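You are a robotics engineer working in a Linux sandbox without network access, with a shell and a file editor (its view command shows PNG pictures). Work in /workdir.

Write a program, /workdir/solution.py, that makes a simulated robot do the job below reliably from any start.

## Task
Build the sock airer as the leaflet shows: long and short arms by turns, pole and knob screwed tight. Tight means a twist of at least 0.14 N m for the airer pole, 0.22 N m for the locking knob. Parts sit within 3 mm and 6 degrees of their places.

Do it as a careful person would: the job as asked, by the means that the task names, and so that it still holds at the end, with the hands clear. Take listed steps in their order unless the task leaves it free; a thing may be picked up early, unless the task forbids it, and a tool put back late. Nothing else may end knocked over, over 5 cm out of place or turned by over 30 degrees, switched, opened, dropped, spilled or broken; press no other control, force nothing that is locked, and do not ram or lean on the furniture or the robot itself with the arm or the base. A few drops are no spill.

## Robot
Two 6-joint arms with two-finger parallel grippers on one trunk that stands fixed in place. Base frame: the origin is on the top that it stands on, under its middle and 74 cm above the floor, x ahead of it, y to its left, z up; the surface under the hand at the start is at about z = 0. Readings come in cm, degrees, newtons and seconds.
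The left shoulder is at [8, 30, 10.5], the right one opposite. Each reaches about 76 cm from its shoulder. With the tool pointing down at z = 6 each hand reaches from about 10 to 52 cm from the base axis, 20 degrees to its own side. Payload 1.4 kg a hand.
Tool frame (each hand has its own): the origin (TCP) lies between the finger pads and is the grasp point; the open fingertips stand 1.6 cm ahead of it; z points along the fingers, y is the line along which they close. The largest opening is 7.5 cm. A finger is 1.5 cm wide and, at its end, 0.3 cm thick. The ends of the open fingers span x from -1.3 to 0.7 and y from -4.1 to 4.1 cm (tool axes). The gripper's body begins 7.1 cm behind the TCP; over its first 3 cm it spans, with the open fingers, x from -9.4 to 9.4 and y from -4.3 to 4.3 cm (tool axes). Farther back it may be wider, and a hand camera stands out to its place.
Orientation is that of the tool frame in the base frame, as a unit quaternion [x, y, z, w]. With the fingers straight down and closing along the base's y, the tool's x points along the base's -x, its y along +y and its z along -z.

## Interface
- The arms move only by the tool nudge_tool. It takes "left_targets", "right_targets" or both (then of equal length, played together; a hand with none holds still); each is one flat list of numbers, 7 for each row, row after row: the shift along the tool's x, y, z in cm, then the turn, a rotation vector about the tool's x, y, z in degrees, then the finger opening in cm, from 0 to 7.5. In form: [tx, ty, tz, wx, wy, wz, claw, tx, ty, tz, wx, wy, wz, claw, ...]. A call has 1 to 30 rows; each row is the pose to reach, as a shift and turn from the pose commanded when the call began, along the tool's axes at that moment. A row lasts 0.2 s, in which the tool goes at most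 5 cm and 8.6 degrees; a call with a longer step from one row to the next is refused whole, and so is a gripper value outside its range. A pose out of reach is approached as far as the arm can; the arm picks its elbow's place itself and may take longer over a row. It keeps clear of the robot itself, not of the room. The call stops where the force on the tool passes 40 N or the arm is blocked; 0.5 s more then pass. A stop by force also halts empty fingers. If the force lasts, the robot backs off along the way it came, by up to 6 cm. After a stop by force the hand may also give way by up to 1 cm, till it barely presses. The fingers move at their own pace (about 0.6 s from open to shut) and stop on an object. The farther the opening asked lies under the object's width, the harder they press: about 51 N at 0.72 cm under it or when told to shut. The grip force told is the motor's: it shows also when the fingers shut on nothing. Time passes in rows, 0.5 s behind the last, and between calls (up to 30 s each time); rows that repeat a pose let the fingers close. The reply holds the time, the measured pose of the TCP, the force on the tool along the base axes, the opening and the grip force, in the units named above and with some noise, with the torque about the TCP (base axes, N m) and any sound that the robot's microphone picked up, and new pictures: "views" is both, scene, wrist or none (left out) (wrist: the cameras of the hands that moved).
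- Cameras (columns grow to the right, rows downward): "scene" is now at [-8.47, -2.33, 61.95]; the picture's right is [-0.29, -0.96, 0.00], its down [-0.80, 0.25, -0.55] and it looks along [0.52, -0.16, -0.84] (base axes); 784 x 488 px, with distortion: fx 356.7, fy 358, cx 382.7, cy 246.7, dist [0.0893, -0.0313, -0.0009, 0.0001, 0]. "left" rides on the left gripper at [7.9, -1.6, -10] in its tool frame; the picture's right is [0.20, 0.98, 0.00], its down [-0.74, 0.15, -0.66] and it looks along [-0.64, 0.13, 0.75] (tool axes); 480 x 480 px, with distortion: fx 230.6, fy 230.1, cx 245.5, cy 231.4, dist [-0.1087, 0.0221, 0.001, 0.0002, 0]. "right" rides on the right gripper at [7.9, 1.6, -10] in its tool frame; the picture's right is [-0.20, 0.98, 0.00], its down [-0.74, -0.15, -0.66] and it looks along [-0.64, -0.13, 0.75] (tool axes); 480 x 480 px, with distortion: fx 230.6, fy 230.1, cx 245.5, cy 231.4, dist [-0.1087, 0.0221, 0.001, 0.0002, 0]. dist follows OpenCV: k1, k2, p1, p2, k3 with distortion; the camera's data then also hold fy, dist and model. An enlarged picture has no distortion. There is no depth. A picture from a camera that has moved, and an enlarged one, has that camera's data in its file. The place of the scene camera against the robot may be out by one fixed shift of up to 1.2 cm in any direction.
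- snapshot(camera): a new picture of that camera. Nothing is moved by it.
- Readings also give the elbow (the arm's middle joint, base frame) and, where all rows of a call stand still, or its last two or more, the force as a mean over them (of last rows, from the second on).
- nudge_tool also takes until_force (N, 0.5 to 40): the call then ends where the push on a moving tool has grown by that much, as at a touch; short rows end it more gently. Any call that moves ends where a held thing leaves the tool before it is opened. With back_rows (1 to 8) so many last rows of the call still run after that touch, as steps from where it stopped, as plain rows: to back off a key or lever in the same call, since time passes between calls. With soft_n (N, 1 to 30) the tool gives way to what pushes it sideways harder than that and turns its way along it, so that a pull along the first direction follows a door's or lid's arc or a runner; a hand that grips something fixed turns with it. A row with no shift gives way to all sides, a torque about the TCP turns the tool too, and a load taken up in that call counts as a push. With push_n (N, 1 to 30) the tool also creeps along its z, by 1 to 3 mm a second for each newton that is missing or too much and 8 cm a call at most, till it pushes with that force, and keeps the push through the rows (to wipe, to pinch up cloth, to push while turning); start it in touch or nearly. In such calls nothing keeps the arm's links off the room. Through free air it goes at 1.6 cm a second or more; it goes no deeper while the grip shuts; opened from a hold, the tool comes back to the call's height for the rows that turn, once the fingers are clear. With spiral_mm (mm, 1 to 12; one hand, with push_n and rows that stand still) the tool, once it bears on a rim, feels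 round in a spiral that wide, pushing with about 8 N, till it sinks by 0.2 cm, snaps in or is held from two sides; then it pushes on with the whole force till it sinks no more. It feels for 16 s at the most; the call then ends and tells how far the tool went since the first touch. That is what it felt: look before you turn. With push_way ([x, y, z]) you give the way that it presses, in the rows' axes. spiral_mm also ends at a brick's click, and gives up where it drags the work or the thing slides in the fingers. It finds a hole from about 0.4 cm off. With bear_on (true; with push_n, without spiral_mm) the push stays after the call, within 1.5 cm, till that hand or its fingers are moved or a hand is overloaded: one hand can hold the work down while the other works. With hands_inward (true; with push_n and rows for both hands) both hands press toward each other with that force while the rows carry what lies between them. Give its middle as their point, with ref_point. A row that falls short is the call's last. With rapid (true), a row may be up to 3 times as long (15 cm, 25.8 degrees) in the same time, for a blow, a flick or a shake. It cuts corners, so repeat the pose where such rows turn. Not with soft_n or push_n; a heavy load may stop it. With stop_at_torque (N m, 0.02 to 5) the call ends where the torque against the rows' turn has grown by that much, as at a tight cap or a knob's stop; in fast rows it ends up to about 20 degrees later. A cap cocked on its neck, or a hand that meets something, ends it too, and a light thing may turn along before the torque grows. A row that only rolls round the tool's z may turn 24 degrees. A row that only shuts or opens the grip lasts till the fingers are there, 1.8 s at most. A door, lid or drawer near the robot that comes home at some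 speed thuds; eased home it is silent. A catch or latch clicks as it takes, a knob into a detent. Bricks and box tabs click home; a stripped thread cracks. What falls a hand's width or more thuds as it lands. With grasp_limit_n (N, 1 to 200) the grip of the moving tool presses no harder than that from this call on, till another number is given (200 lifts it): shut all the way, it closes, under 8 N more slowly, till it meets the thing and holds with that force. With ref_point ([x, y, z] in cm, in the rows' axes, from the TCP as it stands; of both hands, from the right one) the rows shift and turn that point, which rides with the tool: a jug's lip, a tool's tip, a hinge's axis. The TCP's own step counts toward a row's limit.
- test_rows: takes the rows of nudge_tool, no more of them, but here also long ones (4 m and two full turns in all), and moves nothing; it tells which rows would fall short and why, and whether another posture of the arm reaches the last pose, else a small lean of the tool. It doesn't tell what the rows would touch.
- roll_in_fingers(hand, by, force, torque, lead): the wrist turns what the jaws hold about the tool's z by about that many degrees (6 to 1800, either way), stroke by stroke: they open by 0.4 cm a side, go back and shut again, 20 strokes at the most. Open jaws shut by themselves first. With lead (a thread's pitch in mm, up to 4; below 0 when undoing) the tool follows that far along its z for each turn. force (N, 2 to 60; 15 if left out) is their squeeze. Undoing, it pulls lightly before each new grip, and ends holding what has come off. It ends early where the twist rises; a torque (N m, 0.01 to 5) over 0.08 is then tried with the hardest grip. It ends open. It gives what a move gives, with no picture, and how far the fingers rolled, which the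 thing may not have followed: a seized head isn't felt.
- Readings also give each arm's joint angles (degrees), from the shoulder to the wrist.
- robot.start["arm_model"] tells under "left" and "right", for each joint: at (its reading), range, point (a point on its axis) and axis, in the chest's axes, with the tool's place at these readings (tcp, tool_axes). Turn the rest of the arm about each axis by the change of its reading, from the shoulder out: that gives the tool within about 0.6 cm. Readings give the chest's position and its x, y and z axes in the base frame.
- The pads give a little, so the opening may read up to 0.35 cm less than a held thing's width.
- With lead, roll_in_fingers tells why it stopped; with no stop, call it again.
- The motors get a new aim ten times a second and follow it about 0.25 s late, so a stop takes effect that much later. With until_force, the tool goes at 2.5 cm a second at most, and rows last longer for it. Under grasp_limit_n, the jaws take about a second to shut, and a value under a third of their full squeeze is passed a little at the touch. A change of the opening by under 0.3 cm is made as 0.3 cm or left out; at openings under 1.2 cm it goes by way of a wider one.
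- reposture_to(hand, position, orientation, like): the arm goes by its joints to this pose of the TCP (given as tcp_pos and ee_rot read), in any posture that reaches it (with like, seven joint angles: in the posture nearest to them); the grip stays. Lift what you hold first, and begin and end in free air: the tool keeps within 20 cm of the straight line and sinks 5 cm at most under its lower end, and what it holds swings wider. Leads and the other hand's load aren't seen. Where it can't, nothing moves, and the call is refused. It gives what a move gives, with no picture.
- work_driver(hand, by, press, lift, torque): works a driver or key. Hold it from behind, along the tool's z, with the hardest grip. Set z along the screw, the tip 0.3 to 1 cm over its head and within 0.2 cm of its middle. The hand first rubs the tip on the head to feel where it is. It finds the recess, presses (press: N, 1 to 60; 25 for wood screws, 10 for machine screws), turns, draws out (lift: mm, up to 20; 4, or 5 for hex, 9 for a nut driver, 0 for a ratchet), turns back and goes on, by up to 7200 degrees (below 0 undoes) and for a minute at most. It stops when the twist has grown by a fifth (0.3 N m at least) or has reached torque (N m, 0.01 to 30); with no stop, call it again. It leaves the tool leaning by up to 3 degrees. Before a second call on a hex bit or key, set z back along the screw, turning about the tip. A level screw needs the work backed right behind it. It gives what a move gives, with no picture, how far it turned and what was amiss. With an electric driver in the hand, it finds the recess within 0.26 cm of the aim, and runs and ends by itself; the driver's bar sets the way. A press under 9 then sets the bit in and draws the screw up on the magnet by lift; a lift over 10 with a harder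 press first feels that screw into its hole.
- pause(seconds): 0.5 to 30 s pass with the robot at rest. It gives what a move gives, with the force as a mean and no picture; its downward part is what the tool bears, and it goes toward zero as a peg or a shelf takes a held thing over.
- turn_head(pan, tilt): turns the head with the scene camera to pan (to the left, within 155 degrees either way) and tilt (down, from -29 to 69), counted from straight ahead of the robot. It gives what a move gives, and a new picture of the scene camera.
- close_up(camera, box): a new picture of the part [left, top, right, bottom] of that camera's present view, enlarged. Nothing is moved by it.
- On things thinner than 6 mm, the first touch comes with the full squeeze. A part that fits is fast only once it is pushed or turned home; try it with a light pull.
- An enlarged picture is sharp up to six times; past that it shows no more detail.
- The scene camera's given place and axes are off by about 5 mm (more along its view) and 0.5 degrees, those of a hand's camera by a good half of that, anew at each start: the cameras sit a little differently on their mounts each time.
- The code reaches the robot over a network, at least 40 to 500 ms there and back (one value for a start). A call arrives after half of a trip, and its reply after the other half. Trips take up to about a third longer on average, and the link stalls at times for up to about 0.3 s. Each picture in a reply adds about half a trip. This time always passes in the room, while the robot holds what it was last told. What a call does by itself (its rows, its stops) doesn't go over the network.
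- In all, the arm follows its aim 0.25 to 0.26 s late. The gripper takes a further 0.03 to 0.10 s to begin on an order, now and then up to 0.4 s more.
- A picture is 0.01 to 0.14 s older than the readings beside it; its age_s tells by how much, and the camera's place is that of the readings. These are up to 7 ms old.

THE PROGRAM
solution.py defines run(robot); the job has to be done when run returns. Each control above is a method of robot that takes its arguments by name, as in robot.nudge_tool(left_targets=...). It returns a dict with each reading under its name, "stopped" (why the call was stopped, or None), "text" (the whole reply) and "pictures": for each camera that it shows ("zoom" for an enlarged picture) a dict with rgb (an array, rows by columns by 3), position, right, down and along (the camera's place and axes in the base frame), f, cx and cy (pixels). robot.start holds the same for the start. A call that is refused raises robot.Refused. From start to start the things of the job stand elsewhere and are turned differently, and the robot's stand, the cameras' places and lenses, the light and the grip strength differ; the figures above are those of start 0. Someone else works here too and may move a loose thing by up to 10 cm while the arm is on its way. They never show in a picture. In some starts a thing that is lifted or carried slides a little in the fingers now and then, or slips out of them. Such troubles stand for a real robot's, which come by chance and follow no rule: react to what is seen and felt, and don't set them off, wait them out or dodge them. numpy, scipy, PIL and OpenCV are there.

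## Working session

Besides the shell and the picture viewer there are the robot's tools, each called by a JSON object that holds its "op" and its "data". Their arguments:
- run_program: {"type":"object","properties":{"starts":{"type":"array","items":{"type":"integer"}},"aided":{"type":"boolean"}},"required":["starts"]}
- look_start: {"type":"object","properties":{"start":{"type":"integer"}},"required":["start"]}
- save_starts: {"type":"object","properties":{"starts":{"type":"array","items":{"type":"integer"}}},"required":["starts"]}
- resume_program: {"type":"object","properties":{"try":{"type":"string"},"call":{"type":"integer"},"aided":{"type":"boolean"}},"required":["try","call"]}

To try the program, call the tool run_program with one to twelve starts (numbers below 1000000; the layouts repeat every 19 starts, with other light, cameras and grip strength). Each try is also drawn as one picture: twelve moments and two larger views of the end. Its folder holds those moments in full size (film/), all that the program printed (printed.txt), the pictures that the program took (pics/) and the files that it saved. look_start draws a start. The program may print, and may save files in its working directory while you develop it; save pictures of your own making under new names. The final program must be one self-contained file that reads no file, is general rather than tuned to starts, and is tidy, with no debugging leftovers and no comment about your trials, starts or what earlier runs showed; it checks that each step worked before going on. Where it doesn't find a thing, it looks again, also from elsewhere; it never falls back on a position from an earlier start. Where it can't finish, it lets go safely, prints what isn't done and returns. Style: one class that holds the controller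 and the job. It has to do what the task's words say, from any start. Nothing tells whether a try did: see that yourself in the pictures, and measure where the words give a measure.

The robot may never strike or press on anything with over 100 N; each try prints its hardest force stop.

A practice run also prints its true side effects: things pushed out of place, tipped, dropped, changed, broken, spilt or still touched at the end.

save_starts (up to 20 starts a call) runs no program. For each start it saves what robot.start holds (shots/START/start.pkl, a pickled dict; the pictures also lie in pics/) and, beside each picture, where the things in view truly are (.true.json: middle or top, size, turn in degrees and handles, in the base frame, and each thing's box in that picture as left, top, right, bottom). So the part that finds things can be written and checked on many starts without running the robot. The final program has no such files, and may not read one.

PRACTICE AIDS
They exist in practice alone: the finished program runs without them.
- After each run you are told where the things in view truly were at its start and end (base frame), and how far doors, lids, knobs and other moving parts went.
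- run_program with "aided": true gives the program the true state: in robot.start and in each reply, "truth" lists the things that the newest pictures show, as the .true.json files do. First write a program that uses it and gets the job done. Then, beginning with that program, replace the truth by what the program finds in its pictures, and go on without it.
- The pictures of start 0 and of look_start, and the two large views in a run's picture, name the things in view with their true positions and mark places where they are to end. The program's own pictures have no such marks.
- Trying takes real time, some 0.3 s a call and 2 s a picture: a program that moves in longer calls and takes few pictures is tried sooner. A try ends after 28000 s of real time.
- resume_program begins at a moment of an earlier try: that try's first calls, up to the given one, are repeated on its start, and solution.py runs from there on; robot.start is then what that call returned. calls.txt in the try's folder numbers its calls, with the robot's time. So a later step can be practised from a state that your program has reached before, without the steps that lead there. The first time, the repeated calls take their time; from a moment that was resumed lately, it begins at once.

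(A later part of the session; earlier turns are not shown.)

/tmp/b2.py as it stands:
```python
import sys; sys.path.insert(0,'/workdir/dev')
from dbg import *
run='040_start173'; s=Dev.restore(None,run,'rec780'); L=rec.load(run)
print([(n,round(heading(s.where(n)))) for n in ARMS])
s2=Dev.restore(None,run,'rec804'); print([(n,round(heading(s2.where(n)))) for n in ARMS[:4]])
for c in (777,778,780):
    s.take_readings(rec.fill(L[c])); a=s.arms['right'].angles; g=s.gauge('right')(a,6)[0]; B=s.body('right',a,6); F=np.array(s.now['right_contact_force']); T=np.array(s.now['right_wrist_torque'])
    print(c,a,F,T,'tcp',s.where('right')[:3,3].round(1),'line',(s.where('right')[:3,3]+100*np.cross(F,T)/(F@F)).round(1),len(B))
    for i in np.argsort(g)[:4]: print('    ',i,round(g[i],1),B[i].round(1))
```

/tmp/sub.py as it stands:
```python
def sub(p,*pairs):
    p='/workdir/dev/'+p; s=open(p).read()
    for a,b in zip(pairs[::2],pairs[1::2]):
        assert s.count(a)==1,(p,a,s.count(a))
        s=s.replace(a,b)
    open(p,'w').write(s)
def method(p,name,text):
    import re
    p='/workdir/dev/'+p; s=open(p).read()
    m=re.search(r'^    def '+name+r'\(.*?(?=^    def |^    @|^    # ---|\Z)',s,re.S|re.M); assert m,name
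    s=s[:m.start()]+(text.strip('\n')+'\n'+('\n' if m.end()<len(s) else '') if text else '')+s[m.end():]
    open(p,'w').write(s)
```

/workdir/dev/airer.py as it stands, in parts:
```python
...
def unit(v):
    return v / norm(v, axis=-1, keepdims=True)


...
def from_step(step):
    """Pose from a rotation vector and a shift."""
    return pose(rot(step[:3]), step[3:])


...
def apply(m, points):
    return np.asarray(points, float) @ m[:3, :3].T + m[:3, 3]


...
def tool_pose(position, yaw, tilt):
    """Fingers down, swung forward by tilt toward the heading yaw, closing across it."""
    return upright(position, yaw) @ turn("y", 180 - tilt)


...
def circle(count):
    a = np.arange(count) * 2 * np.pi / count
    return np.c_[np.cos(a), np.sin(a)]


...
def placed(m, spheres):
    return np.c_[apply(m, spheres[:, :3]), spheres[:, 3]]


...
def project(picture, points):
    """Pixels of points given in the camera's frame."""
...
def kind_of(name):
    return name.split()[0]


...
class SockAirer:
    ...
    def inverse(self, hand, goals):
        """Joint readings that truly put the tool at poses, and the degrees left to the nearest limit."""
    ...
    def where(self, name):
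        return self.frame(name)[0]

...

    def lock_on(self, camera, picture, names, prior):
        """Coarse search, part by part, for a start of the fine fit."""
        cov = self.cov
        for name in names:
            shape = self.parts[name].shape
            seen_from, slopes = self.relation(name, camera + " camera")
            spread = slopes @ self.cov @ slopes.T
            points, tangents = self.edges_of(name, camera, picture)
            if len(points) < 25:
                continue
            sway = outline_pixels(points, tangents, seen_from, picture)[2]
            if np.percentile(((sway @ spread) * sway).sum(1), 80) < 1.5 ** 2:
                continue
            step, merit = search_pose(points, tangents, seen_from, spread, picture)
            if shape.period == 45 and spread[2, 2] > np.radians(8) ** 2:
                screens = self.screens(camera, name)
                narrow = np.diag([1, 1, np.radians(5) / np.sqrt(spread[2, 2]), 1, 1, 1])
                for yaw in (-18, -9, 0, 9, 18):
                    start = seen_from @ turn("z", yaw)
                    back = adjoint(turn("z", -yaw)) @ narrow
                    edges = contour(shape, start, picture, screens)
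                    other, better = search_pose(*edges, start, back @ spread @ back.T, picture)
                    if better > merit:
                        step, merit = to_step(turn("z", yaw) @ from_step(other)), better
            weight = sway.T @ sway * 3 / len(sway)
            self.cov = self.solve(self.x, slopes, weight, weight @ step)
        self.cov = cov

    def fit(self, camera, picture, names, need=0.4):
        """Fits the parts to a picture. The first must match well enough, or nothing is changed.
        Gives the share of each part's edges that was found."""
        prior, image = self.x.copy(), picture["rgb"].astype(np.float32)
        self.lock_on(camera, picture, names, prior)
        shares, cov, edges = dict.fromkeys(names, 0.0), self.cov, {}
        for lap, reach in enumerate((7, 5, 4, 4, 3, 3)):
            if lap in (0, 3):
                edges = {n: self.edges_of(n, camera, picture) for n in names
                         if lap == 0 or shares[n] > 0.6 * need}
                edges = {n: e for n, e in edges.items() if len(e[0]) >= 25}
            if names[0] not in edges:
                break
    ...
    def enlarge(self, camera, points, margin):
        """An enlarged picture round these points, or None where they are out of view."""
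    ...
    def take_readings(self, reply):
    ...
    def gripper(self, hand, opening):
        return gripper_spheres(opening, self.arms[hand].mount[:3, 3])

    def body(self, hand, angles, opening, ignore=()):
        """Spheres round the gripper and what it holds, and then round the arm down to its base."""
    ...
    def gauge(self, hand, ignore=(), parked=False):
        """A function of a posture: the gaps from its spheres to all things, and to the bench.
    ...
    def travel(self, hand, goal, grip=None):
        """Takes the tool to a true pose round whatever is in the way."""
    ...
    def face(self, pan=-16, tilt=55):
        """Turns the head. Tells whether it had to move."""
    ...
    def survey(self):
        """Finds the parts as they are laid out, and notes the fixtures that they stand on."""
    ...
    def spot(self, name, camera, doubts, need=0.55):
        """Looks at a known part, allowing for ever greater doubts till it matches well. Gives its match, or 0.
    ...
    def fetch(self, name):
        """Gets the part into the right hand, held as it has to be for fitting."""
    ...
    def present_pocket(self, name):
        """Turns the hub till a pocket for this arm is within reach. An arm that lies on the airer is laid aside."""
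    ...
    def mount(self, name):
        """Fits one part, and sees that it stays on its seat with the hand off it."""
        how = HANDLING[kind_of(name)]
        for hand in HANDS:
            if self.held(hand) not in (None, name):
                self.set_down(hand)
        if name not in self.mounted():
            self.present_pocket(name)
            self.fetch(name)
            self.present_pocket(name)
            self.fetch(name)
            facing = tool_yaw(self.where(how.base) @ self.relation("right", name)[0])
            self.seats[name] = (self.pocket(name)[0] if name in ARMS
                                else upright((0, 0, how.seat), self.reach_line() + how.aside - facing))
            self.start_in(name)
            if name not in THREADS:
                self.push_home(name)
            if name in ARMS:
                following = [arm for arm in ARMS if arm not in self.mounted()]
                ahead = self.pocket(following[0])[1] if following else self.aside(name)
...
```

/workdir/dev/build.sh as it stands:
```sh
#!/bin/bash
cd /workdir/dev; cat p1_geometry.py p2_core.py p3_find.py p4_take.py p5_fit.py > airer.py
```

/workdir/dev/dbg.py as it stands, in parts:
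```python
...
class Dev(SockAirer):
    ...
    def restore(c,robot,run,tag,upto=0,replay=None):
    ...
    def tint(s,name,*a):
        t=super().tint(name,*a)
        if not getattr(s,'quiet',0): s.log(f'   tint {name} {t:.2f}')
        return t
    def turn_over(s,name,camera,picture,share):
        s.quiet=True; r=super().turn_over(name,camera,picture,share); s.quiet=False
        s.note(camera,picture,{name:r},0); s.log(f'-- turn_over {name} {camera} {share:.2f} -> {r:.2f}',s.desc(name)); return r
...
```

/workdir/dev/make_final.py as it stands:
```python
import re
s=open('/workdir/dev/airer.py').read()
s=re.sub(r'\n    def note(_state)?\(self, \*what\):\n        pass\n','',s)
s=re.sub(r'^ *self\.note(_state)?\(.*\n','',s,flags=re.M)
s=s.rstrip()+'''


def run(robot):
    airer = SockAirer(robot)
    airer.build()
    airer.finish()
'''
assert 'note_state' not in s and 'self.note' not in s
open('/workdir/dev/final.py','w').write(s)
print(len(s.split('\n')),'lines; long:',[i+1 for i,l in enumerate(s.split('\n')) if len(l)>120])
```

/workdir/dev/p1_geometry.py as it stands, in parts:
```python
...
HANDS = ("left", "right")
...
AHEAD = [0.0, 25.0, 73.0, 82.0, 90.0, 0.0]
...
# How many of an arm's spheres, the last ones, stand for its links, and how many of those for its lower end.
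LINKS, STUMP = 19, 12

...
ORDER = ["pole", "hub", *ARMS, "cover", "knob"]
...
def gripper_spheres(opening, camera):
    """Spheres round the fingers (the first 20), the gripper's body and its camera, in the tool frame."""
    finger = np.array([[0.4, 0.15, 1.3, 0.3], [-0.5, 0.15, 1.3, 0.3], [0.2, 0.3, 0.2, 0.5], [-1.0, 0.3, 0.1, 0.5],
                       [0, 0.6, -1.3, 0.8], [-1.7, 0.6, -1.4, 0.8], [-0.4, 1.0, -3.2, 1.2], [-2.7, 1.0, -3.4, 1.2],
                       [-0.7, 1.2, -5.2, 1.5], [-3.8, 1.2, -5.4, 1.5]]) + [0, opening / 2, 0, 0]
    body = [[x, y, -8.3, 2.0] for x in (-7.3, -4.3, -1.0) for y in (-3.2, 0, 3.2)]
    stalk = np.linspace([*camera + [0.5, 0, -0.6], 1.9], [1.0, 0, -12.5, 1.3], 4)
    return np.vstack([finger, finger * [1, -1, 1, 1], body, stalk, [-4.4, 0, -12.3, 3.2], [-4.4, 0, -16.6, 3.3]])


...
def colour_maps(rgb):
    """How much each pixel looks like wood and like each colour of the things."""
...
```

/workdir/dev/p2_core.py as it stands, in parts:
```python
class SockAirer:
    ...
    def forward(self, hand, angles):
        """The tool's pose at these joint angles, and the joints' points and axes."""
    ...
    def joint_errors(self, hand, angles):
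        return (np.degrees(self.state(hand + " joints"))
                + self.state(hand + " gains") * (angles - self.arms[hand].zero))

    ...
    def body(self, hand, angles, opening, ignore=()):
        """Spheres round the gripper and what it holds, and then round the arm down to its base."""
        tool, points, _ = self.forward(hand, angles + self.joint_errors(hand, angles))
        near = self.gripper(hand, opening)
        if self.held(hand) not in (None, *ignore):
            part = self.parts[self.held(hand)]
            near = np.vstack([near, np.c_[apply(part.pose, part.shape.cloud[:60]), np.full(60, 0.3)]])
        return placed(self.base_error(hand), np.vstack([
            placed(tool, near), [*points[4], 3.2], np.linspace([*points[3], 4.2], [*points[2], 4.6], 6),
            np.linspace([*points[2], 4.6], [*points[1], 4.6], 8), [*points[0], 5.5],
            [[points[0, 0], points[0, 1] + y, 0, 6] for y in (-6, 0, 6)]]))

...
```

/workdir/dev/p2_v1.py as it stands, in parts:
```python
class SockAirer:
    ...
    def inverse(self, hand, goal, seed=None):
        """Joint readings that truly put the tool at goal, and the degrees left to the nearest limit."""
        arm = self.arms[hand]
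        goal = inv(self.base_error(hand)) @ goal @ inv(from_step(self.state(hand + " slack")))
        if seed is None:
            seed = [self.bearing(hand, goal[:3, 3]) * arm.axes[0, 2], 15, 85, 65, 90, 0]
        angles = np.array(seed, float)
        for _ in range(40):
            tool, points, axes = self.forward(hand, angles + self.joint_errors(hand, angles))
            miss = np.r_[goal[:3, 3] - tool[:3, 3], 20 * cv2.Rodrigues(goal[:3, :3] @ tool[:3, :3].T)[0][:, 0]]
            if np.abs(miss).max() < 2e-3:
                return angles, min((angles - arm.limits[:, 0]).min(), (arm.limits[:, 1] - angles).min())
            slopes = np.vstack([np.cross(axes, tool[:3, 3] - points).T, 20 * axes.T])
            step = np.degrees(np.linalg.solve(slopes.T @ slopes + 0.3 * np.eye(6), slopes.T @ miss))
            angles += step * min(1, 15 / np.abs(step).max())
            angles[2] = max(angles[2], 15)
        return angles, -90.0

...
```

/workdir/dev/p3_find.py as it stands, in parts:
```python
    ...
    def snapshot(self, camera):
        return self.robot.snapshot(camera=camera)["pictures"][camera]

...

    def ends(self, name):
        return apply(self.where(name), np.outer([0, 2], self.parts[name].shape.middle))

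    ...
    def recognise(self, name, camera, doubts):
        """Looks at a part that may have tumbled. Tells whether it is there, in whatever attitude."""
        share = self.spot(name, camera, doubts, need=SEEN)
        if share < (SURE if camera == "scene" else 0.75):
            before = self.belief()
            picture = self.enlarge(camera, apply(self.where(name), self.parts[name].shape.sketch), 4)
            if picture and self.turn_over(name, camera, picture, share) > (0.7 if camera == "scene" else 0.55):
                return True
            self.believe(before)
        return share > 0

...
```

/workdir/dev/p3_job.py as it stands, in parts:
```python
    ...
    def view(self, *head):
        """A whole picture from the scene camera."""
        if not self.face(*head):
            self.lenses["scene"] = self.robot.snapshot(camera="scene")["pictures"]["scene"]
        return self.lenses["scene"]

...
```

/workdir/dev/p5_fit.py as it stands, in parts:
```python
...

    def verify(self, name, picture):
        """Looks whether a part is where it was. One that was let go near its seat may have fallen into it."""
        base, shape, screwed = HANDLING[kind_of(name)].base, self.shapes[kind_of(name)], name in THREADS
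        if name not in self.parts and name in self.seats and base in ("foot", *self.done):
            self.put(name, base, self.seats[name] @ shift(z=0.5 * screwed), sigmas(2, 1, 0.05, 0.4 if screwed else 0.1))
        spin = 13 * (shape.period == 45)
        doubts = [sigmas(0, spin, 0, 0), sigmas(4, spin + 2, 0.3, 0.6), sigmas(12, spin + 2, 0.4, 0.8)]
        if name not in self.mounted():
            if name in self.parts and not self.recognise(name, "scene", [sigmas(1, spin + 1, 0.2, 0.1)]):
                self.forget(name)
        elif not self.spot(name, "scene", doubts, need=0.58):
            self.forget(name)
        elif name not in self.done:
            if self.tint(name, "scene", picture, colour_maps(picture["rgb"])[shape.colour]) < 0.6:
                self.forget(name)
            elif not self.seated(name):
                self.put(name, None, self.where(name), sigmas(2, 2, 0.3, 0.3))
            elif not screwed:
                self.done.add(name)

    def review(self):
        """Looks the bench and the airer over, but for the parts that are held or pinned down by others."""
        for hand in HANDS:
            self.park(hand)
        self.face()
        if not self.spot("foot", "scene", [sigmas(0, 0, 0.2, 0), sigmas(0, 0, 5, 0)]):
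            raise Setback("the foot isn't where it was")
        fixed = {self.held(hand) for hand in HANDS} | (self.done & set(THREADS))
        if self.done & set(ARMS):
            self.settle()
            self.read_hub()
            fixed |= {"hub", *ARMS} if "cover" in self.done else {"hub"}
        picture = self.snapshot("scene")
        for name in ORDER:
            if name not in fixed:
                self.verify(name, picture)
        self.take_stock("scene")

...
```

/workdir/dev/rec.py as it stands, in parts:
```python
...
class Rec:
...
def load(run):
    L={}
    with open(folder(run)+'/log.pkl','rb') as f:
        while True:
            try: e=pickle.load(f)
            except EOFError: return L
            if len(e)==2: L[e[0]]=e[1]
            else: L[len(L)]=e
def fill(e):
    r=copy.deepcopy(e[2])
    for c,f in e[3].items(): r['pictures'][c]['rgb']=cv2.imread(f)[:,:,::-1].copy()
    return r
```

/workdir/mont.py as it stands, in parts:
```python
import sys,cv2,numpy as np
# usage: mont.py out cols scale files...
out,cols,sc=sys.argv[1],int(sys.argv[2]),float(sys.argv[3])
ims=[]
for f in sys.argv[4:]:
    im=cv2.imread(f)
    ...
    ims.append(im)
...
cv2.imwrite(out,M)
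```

View /tmp/m.png

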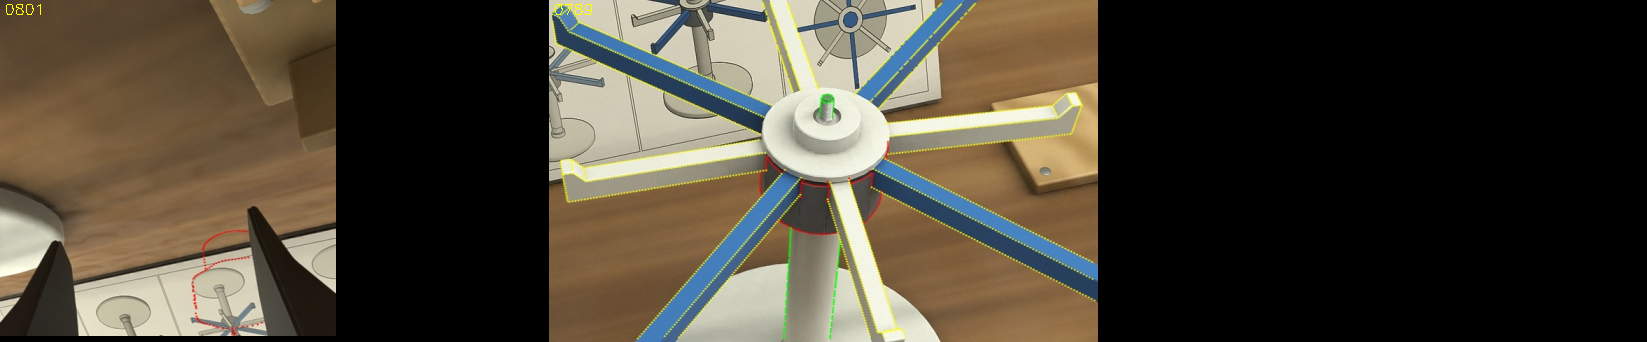

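```bash
cd /workdir; cat >> /tmp/b2.py <<'E'
s.take_readings(rec.fill(L[778])); F=np.array(s.now['right_contact_force']); T=np.array(s.now['right_wrist_torque']); M=s.where('right')
p=M[:3,3]+100*np.cross(F,T)/(F@F)
for t in (0,3,4.5,6,9): print((p+t*unit(F)).round(1),apply(inv(M),p+t*unit(F)).round(1))
print('force in tool',(M[:3,:3].T@F).round(1)); print(M.round(2))
for n in ('short 1','long 4','long 1'): print(n,apply(inv(M)@s.where(n),(ARM_LENGTH[kind_of(n)],0,.6)).round(1),apply(inv(M)@s2.where(n),(ARM_LENGTH[kind_of(n)],0,.6)).round(1))
# path
for c in (777,778):
    s.take_readings(rec.fill(L[c-1])); st=s.where('right'); t=np.array(L[c][1]['right_targets']).reshape(-1,7)
    for k,r in enumerate(t):
        m=st@from_step(np.r_[np.radians(r[3:6]),r[:3]]); a=s.inverse('right',m)[0]; g=s.gauge('right')(a,6)[0]
        if c==778 or k>14 and k%3==0: print(c,k,m[:3,3].round(),a.round(),g.argmin(),g.min().round(1))
E
python /tmp/b2.py | tail -31
```

```text
     17 5.1 [29.  -3.2 14.1  1.2]
[29.3 -9.7 16.3] [-8.7 -7.4 -1.8]
[28.5 -8.3 18.8] [-9.1 -6.3 -4.5]
[28.1 -7.5 20.1] [-9.3 -5.7 -5.9]
[27.7 -6.8 21.3] [-9.5 -5.1 -7.3]
[26.9 -5.4 23.8] [ -9.9  -4.  -10. ]
force in tool [ -2.2   6.4 -15.9]
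[[-0.61  0.52  0.59 28.89]
 [ 0.48  0.84 -0.25  0.23]
 [-0.63  0.13 -0.77 10.47]
 [ 0.    0.    0.    1.  ]]
short 1 [-9.2 -5.9 -6. ] [-12.3  -2.1  -2.8]
long 4 [ -6.2 -15.3 -10.5] [-5.7 -8.2 -9.5]
long 1 [-14.    2.5  -0.3] [-19.8   1.9   4.2]
777 15 [ 35. -59.  21.] [-39.  17.  66.  73. 110.  36.] 53 11.6
777 18 [ 40. -52.  22.] [-25.  17.  66.  72. 113.  43.] 53 11.6
777 21 [ 45. -43.  23.] [-11.  16.  67.  72. 116.  50.] 29 5.2
777 24 [ 46. -34.  23.] [  2.  15.  68.  72. 119.  57.] 29 5.4
777 27 [ 46. -24.  24.] [ 16.  14.  69.  71. 121.  64.] 10 2.9
778 0 [ 43. -11.  26.] [ 33.  15.  63.  74. 120.  76.] 10 4.0
778 1 [41. -8. 27.] [ 38.  15.  62.  75. 122.  79.] 10 5.6
778 2 [40. -5. 27.] [ 42.  15.  61.  75. 123.  81.] 10 5.1
778 3 [38. -3. 28.] [ 47.  15.  61.  75. 124.  83.] 10 4.9
778 4 [36. -0. 27.] [ 51.  15.  61.  75. 125.  85.] 10 5.6
778 5 [35.  1. 25.] [ 54.  17.  63.  75. 126.  86.] 11 5.1
778 6 [33.  1. 22.] [ 56.  18.  67.  76. 126.  87.] 17 5.6
778 7 [32.  2. 19.] [ 58.  19.  70.  76. 127.  89.] 17 4.3
778 8 [30.  2. 17.] [ 61.  20.  74.  76. 127.  90.] 19 3.7
778 9 [29.  2. 14.] [ 63.  21.  78.  76. 128.  91.] 19 3.9
778 10 [29.  0. 12.] [ 62.  22.  81.  75. 129.  92.] 20 2.6
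778 11 [30.  1. 11.] [ 61.  24.  82.  73. 129.  93.] 20 2.3
```

```bash
cd /workdir; cat > solution.py <<'E'
import sys; sys.path.insert(0,'/workdir/dev')
from dbg import *
def run(robot):
    s=Dev(Rec(robot)); s.survey(); s.face(-50,45)
    s.travel('right',tool_pose((38,-56,16),-20,30),6); s.spot('pole','right',[np.zeros(6)]); s.spot('pole','scene',[np.zeros(6)])
    eye=s.where('scene camera')[:3,3]; rng=np.random.default_rng(0); N=200000
    T=np.tile(np.eye(4),(N,1,1)); T[:,:3,:3]=Rotation.random(N,random_state=rng).as_matrix(); T[:,:3,3]=rng.uniform((15,-45,24),(40,-10,42),(N,3))
    T=T[s.inverse('right',T)[1]>8]; view=np.einsum('nij,ni->nj',T[:,:3,:3],unit(eye-T[:,:3,3])); s.face(-35,40)
    for k,d in enumerate(((0,0,1),(-1,0,0.1),(0,1,0.1),(1,0,.3))):
        i=(view@unit(np.array(d))).argmax(); print(view[i].round(2))
        try: s.travel('right',T[i])
        except Setback as e: print(e); continue
        M=s.where('right'); pic=s.enlarge('scene',apply(M,(-3,0,-8)),11)
        im=pic['rgb'][:,:,::-1].copy(); im=np.uint8(255*(im/255)**0.55); F=inv(s.where('scene camera'))@M
        c=np.array(list(product((-9.4,0.9),(-4.3,4.3),(-10.1,-7.1))))
        p=project(pic,apply(F,c))
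        for i,j in product(range(8),repeat=2):
            if (c[i]!=c[j]).sum()==1: cv2.line(im,p[i].astype(int).tolist(),p[j].astype(int).tolist(),(0,0,255),1,cv2.LINE_AA)
        for sp in placed(F,s.gripper('right',6)): cv2.circle(im,project(pic,sp[:3]).astype(int).tolist(),int(pic['f']*sp[3]/sp[2]),(0,200,0),1,cv2.LINE_AA)
        cv2.imwrite(f'cam{k}.png',im)
E
```

```text
(no output)
```

{"op": "run_program", "data": {"starts": [0]}}

```text
start 0: the program ran to its end; ended at 59 s after 32 calls; force stops 0; side effects: none; picture: runs/041_start0/film.png
truly, at the start (base frame, cm): airer hub middle [59.9, 8.7, 1.6], turned 8.0 degrees; long airer arm middle [29.4, 17.6, 3.0], turned 0.0 degrees; long airer arm middle [29.4, 13.2, 3.0], turned 0.0 degrees; long airer arm middle [29.4, 8.8, 3.0], turned 0.0 degrees; long airer arm middle [29.4, 4.4, 3.0], turned 0.0 degrees; short airer arm middle [27.6, -40.4, 3.0], turned 0.0 degrees; short airer arm middle [27.6, -44.8, 3.0], turned 0.0 degrees; short airer arm middle [27.6, -49.2, 3.0], turned 0.0 degrees; short airer arm middle [27.6, -53.6, 3.0], turned 0.0 degrees; hub cover middle [42.6, -1.2, 0.7], turned -16.0 degrees; airer pole middle [47.5, -55.5, 10.4], turned -90.0 degrees; locking knob middle [38.8, -34.1, 1.6], turned -72.0 degrees; airer foot middle [33.0, -18.0, 2.3], turned -90.0 degrees
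truly, at the end (base frame, cm): airer hub middle [59.9, 8.7, 1.6], turned 8.0 degrees; long airer arm middle [29.4, 17.6, 3.0], turned 0.0 degrees; long airer arm middle [29.4, 13.2, 3.0], turned 0.0 degrees; long airer arm middle [29.4, 8.8, 3.0], turned 0.0 degrees; long airer arm middle [29.4, 4.4, 3.0], turned 0.0 degrees; short airer arm middle [27.6, -40.4, 3.0], turned 0.0 degrees; short airer arm middle [27.6, -44.8, 3.0], turned 0.0 degrees; short airer arm middle [27.6, -49.2, 3.0], turned 0.0 degrees; hub cover middle [42.6, -1.2, 0.7], turned -16.0 degrees; airer foot middle [33.0, -18.0, 2.3], turned -90.0 degrees
[-0.69 -0.45  0.57]
[-0.99  0.02  0.1 ]
[0.02 0.99 0.1 ]
[ 0.99  0.13 -0.04]
```

```bash
cd /workdir; python mont.py /tmp/m.png 2 1.0 runs/041_start0/cam*.png
```

```text
(no output)
```

View /tmp/m.png

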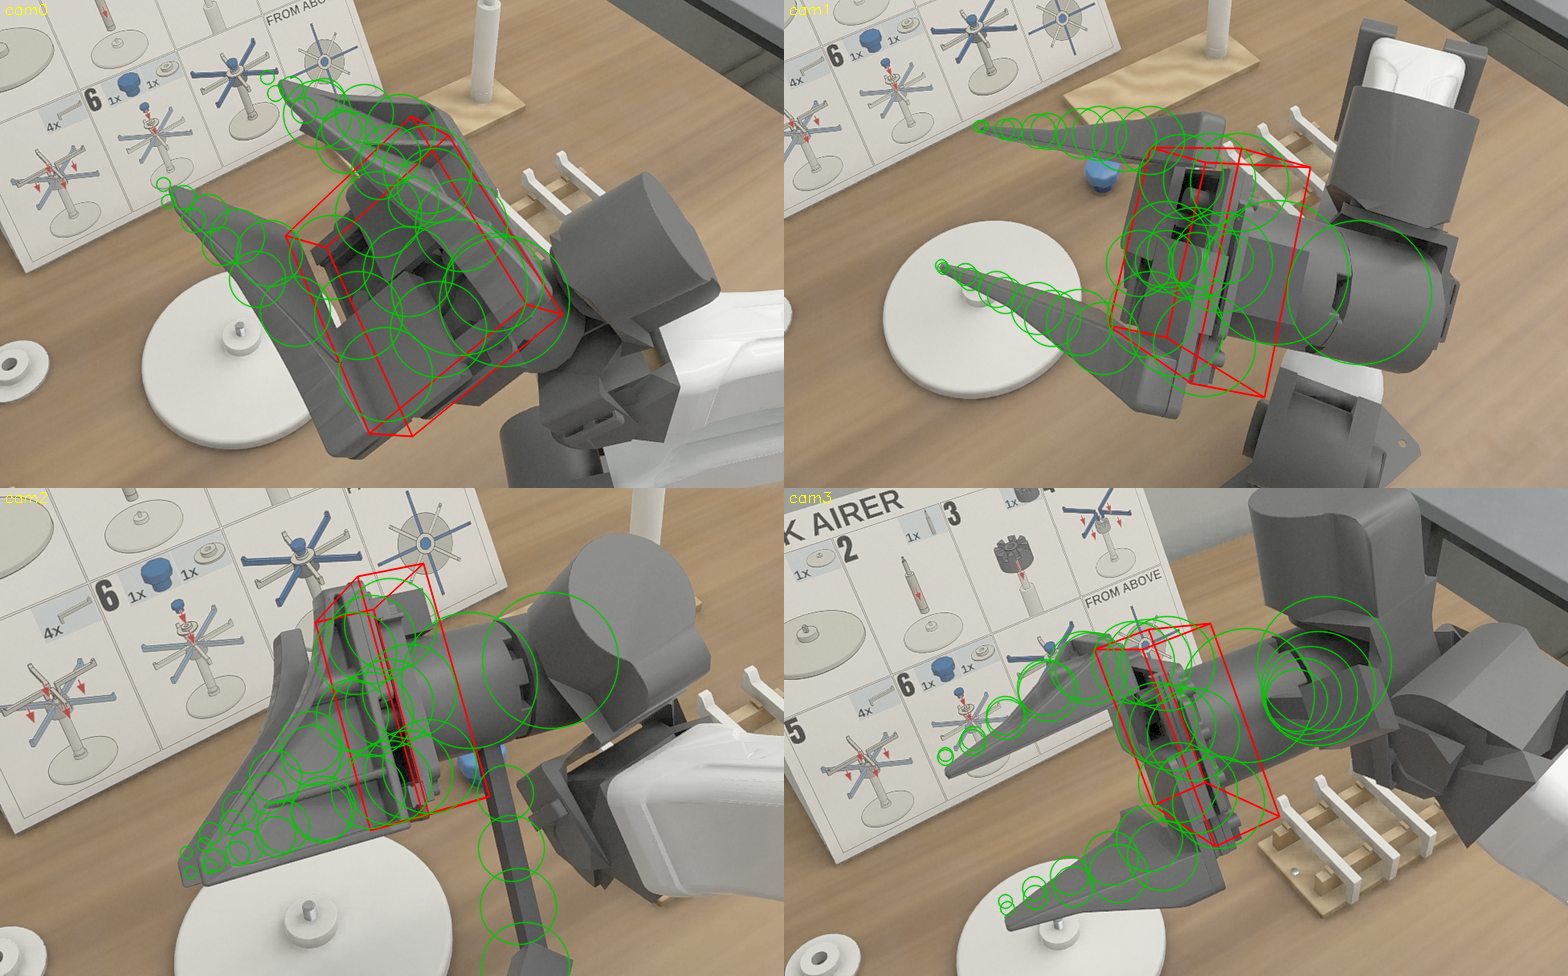

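```bash
cd /workdir/dev; cat > /tmp/e10.py <<'E'
import sys; sys.path.insert(0,'/tmp')
from sub import *
sub('p1_geometry.py',
"""    body = [[x, y, -8.3, 2.0] for x in (-7.3, -4.3, -1.0) for y in (-3.2, 0, 3.2)]
""","""    body = [[x, y, -8.3, 2.0] for x in (-7.3, -4.3, -1.0) for y in (-3.2, 0, 3.2)]
    body += [[x, side * (opening / 2 + 1.6), -6.7, 1.25] for x in (-8.2, -6.0, -2.3, -0.2) for side in (1, -1)]
""")
E
python /tmp/e10.py; ./build.sh; mkdir -p /tmp/w; cd /tmp/w; cat > /tmp/b6.py <<'E'
import sys; sys.path.insert(0,'/workdir/dev')
from dbg import *
run='041_start0'; L=rec.load(run); s=Dev(Rec(None,run,99)); s.log=lambda *a:None; k=0
for n in sorted(L):
    r=rec.fill(L[n])
    if L[n][0] in('nudge_tool','turn_head'): s.take_readings(r)
    if L[n][0]=='turn_head': s.lenses['scene']=r['pictures']['scene']
    if L[n][0]=='close_up' and n>23:
        pic=r['pictures']['zoom']; im=pic['rgb'][:,:,::-1].copy(); im=np.uint8(255*(im/255)**0.55)
        for sp in placed(inv(s.where('scene camera')),s.body('right',s.arms['right'].angles,6))[20:]:
            if sp[2]>5: cv2.circle(im,project(pic,sp[:3]).astype(int).tolist(),int(pic['f']*sp[3]/sp[2]),(0,200,0),1,cv2.LINE_AA)
        cv2.imwrite(f'cam{k}.png',im); k+=1
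E
python /tmp/b6.py; python /workdir/mont.py /tmp/m.png 2 0.75 /tmp/w/cam*.png
```

```text
(no output)
```

View /tmp/m.png

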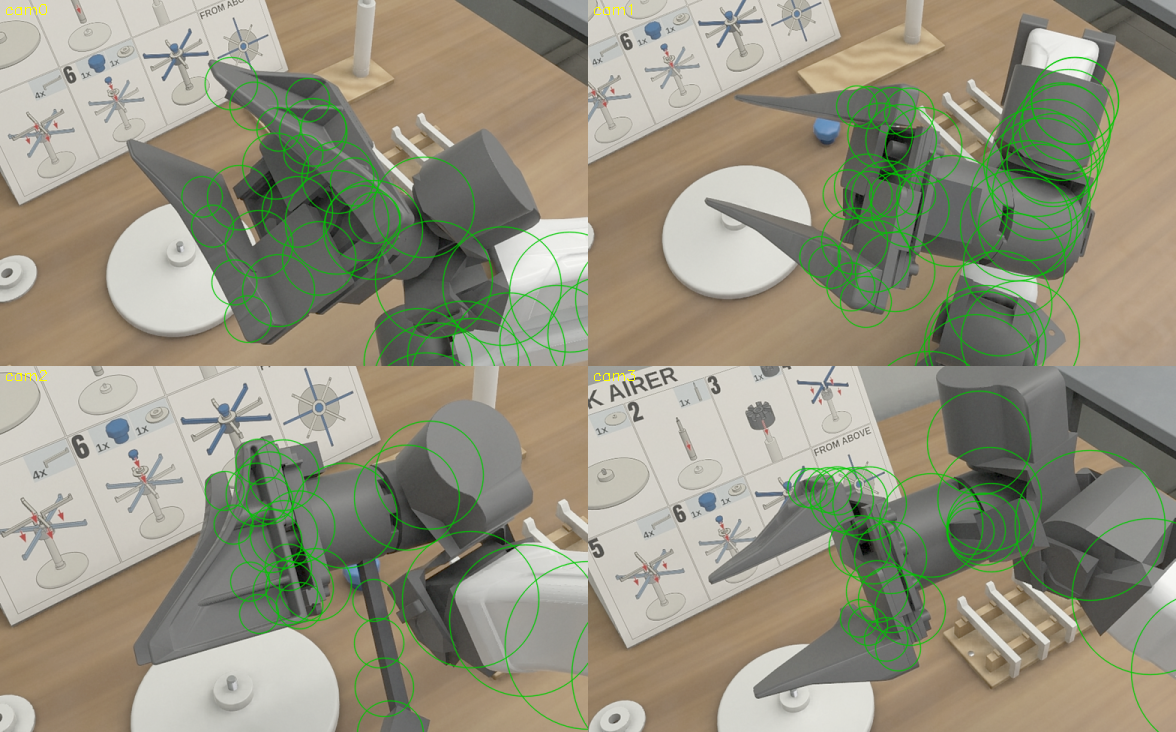

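```bash
cd /workdir/dev; python - <<'E'
import sys; sys.path.insert(0,'/tmp')
from sub import *
sub('p2_core.py',"""        tool, points, _ = self.forward(hand, angles + self.joint_errors(hand, angles))
        near = self.gripper(hand, opening)
""","""        tool, points, axes = self.forward(hand, angles + self.joint_errors(hand, angles))
        near, outward = self.gripper(hand, opening), axes[4] * np.sign(axes[4] @ (points[4] - points[3]))
""","""            placed(tool, near), [*points[4], 3.2], np.linspace([*points[3], 4.2], [*points[2], 4.6], 6),
""","""            placed(tool, near), [*points[4] + 2.5 * outward, 3.4], [*points[4], 3.2],
            np.linspace([*points[3], 4.2], [*points[2], 4.6], 6),
""")
sub('p1_geometry.py',"LINKS, STUMP = 19, 12","LINKS, STUMP = 20, 12")
sub('p3_find.py',"""            if picture and self.turn_over(name, camera, picture, share) > (0.7 if camera == "scene" else 0.55):
                return True
""","""            match = self.turn_over(name, camera, picture, share) if picture else 0
            if match > 0.7 or match > 0.55 and camera in HANDS and self.coloured(name, camera):
                return True
""","""    def ends(self, name):""","""    def coloured(self, name, camera):
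        \"\"\"Looks whether a part's own colour shows where it is thought to be.\"\"\"
        picture = self.snapshot(camera)
        return self.tint(name, camera, picture, colour_maps(picture["rgb"])[self.parts[name].shape.colour]) > 0.6

    def ends(self, name):""")
sub('p5_fit.py',"def verify(self, name, picture):","def verify(self, name):",
"""            if self.tint(name, "scene", picture, colour_maps(picture["rgb"])[shape.colour]) < 0.6:""","""            if not self.coloured(name, "scene"):""",
"""        picture = self.snapshot("scene")
        for name in ORDER:
            if name not in fixed:
                self.verify(name, picture)""","""        for name in ORDER:
            if name not in fixed:
                self.verify(name)""")
E
./build.sh; cd /tmp/w; python - <<'E'
import sys; sys.path.insert(0,'/workdir/dev')
from dbg import *
s=Dev.restore(None,'040_start173','knob'); t,p,a=s.forward('right',np.array(AHEAD)); print(apply(inv(t),p[3:]).round(1))
E
timeout 570 python /tmp/fake19.py 0 1 2 3 4 5 6 7 8  > /tmp/f1.txt 2>&1 & timeout 570 python /tmp/fake19.py 9 10 11 12 13 14 15 16 17 18 > /tmp/f2.txt 2>&1; wait; cat /tmp/f1.txt /tmp/f2.txt | sed -E 's/ [0-9]+r [0-9]+s//g; s/ [ls][1-4]:r \|//g' | cut -c1-200
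```

```text
[[ -4.4   0.  -24. ]
 [ -8.4  -0.  -16.6]
 [ -4.4   0.  -13.1]]
0 pe:r | hb:lr | cr:lr | kb:r | 
1 pe:r | hb:lr | cr:r | kb:r | 
2 pe:r | hb:r | cr:lr | kb:r | 
3 pe:r | hb:lr | cr:r | kb:r | 
4 pe:r | hb:r | cr:lr | kb:r | 
5 pe:r | hb:r | cr:r | kb:r | 
6 pe:r | hb:lr | cr:r | kb:r | 
7 pe:r | hb:r | cr:r | kb:r | 
8 pe:r | hb:r | cr:r | kb:r | 
9 pe:r | hb:r | cr:r | kb:r | 
10 pe:r | hb:lr | cr:r | kb:r | 
11 pe:r | hb:lr | cr:r | kb:r | 
12 pe:r | hb:r | cr:(0.3)r | kb:r | 
13 pe:r | hb:r | cr:lr | kb:rr | 
14 pe:r | hb:r | cr:lr | kb:r | 
15 pe:r | hb:r | cr:r | kb:r | 
16 pe:r | hb:r | cr:r | kb:rr | 
17 pe:r | hb:r | cr:r | kb:r | 
18 pe:r | hb:lr | cr:r | kb:rLr | 
```

```bash
cd /workdir/dev; python - <<'E'
import sys; sys.path.insert(0,'/tmp')
from sub import *
sub('p5_fit.py',"""            self.present_pocket(name)
            self.fetch(name)
            self.present_pocket(name)
            self.fetch(name)
""","""            for _ in range(2):  # Making room to fetch the part may turn its pocket away again.
                self.present_pocket(name)
                self.fetch(name)
""")
sub('p2_core.py',"def lock_on(self, camera, picture, names, prior):","def lock_on(self, camera, picture, names):","self.lock_on(camera, picture, names, prior)","self.lock_on(camera, picture, names)")
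E
./build.sh; python make_final.py; cat > /tmp/lint.py <<'E'
import ast,re,sys,collections
src=open('/workdir/dev/final.py').read(); t=ast.parse(src)
words=collections.Counter(re.findall(r'\w+',src))
for n in ast.walk(t):
    if isinstance(n,(ast.FunctionDef,ast.ClassDef)) and words[n.name]<2 and n.name not in('run','__init__'): print('unused def',n.name)
    if isinstance(n,ast.alias) and words[(n.asname or n.name)]<2: print('unused import',n.name)
    if isinstance(n,ast.FunctionDef):
        load={x.id for x in ast.walk(n) if isinstance(x,ast.Name) and isinstance(x.ctx,ast.Load)}
        store={x.id for x in ast.walk(n) if isinstance(x,ast.Name) and isinstance(x.ctx,ast.Store)}|{a.arg for a in n.args.args}
        u=store-load-{'_','self'}
        if u and n.name!='handling': print('unused in',n.name,u)
for n in t.body:
    if isinstance(n,ast.Assign):
        for x in ast.walk(n):
            if isinstance(x,ast.Name) and isinstance(x.ctx,ast.Store) and words[x.id]<2: print('unused const',x.id)
E
python /tmp/lint.py; cp airer.py airer_042.py; cp sol_dev.py ../solution.py
```

```text
1991 lines; long: []
```

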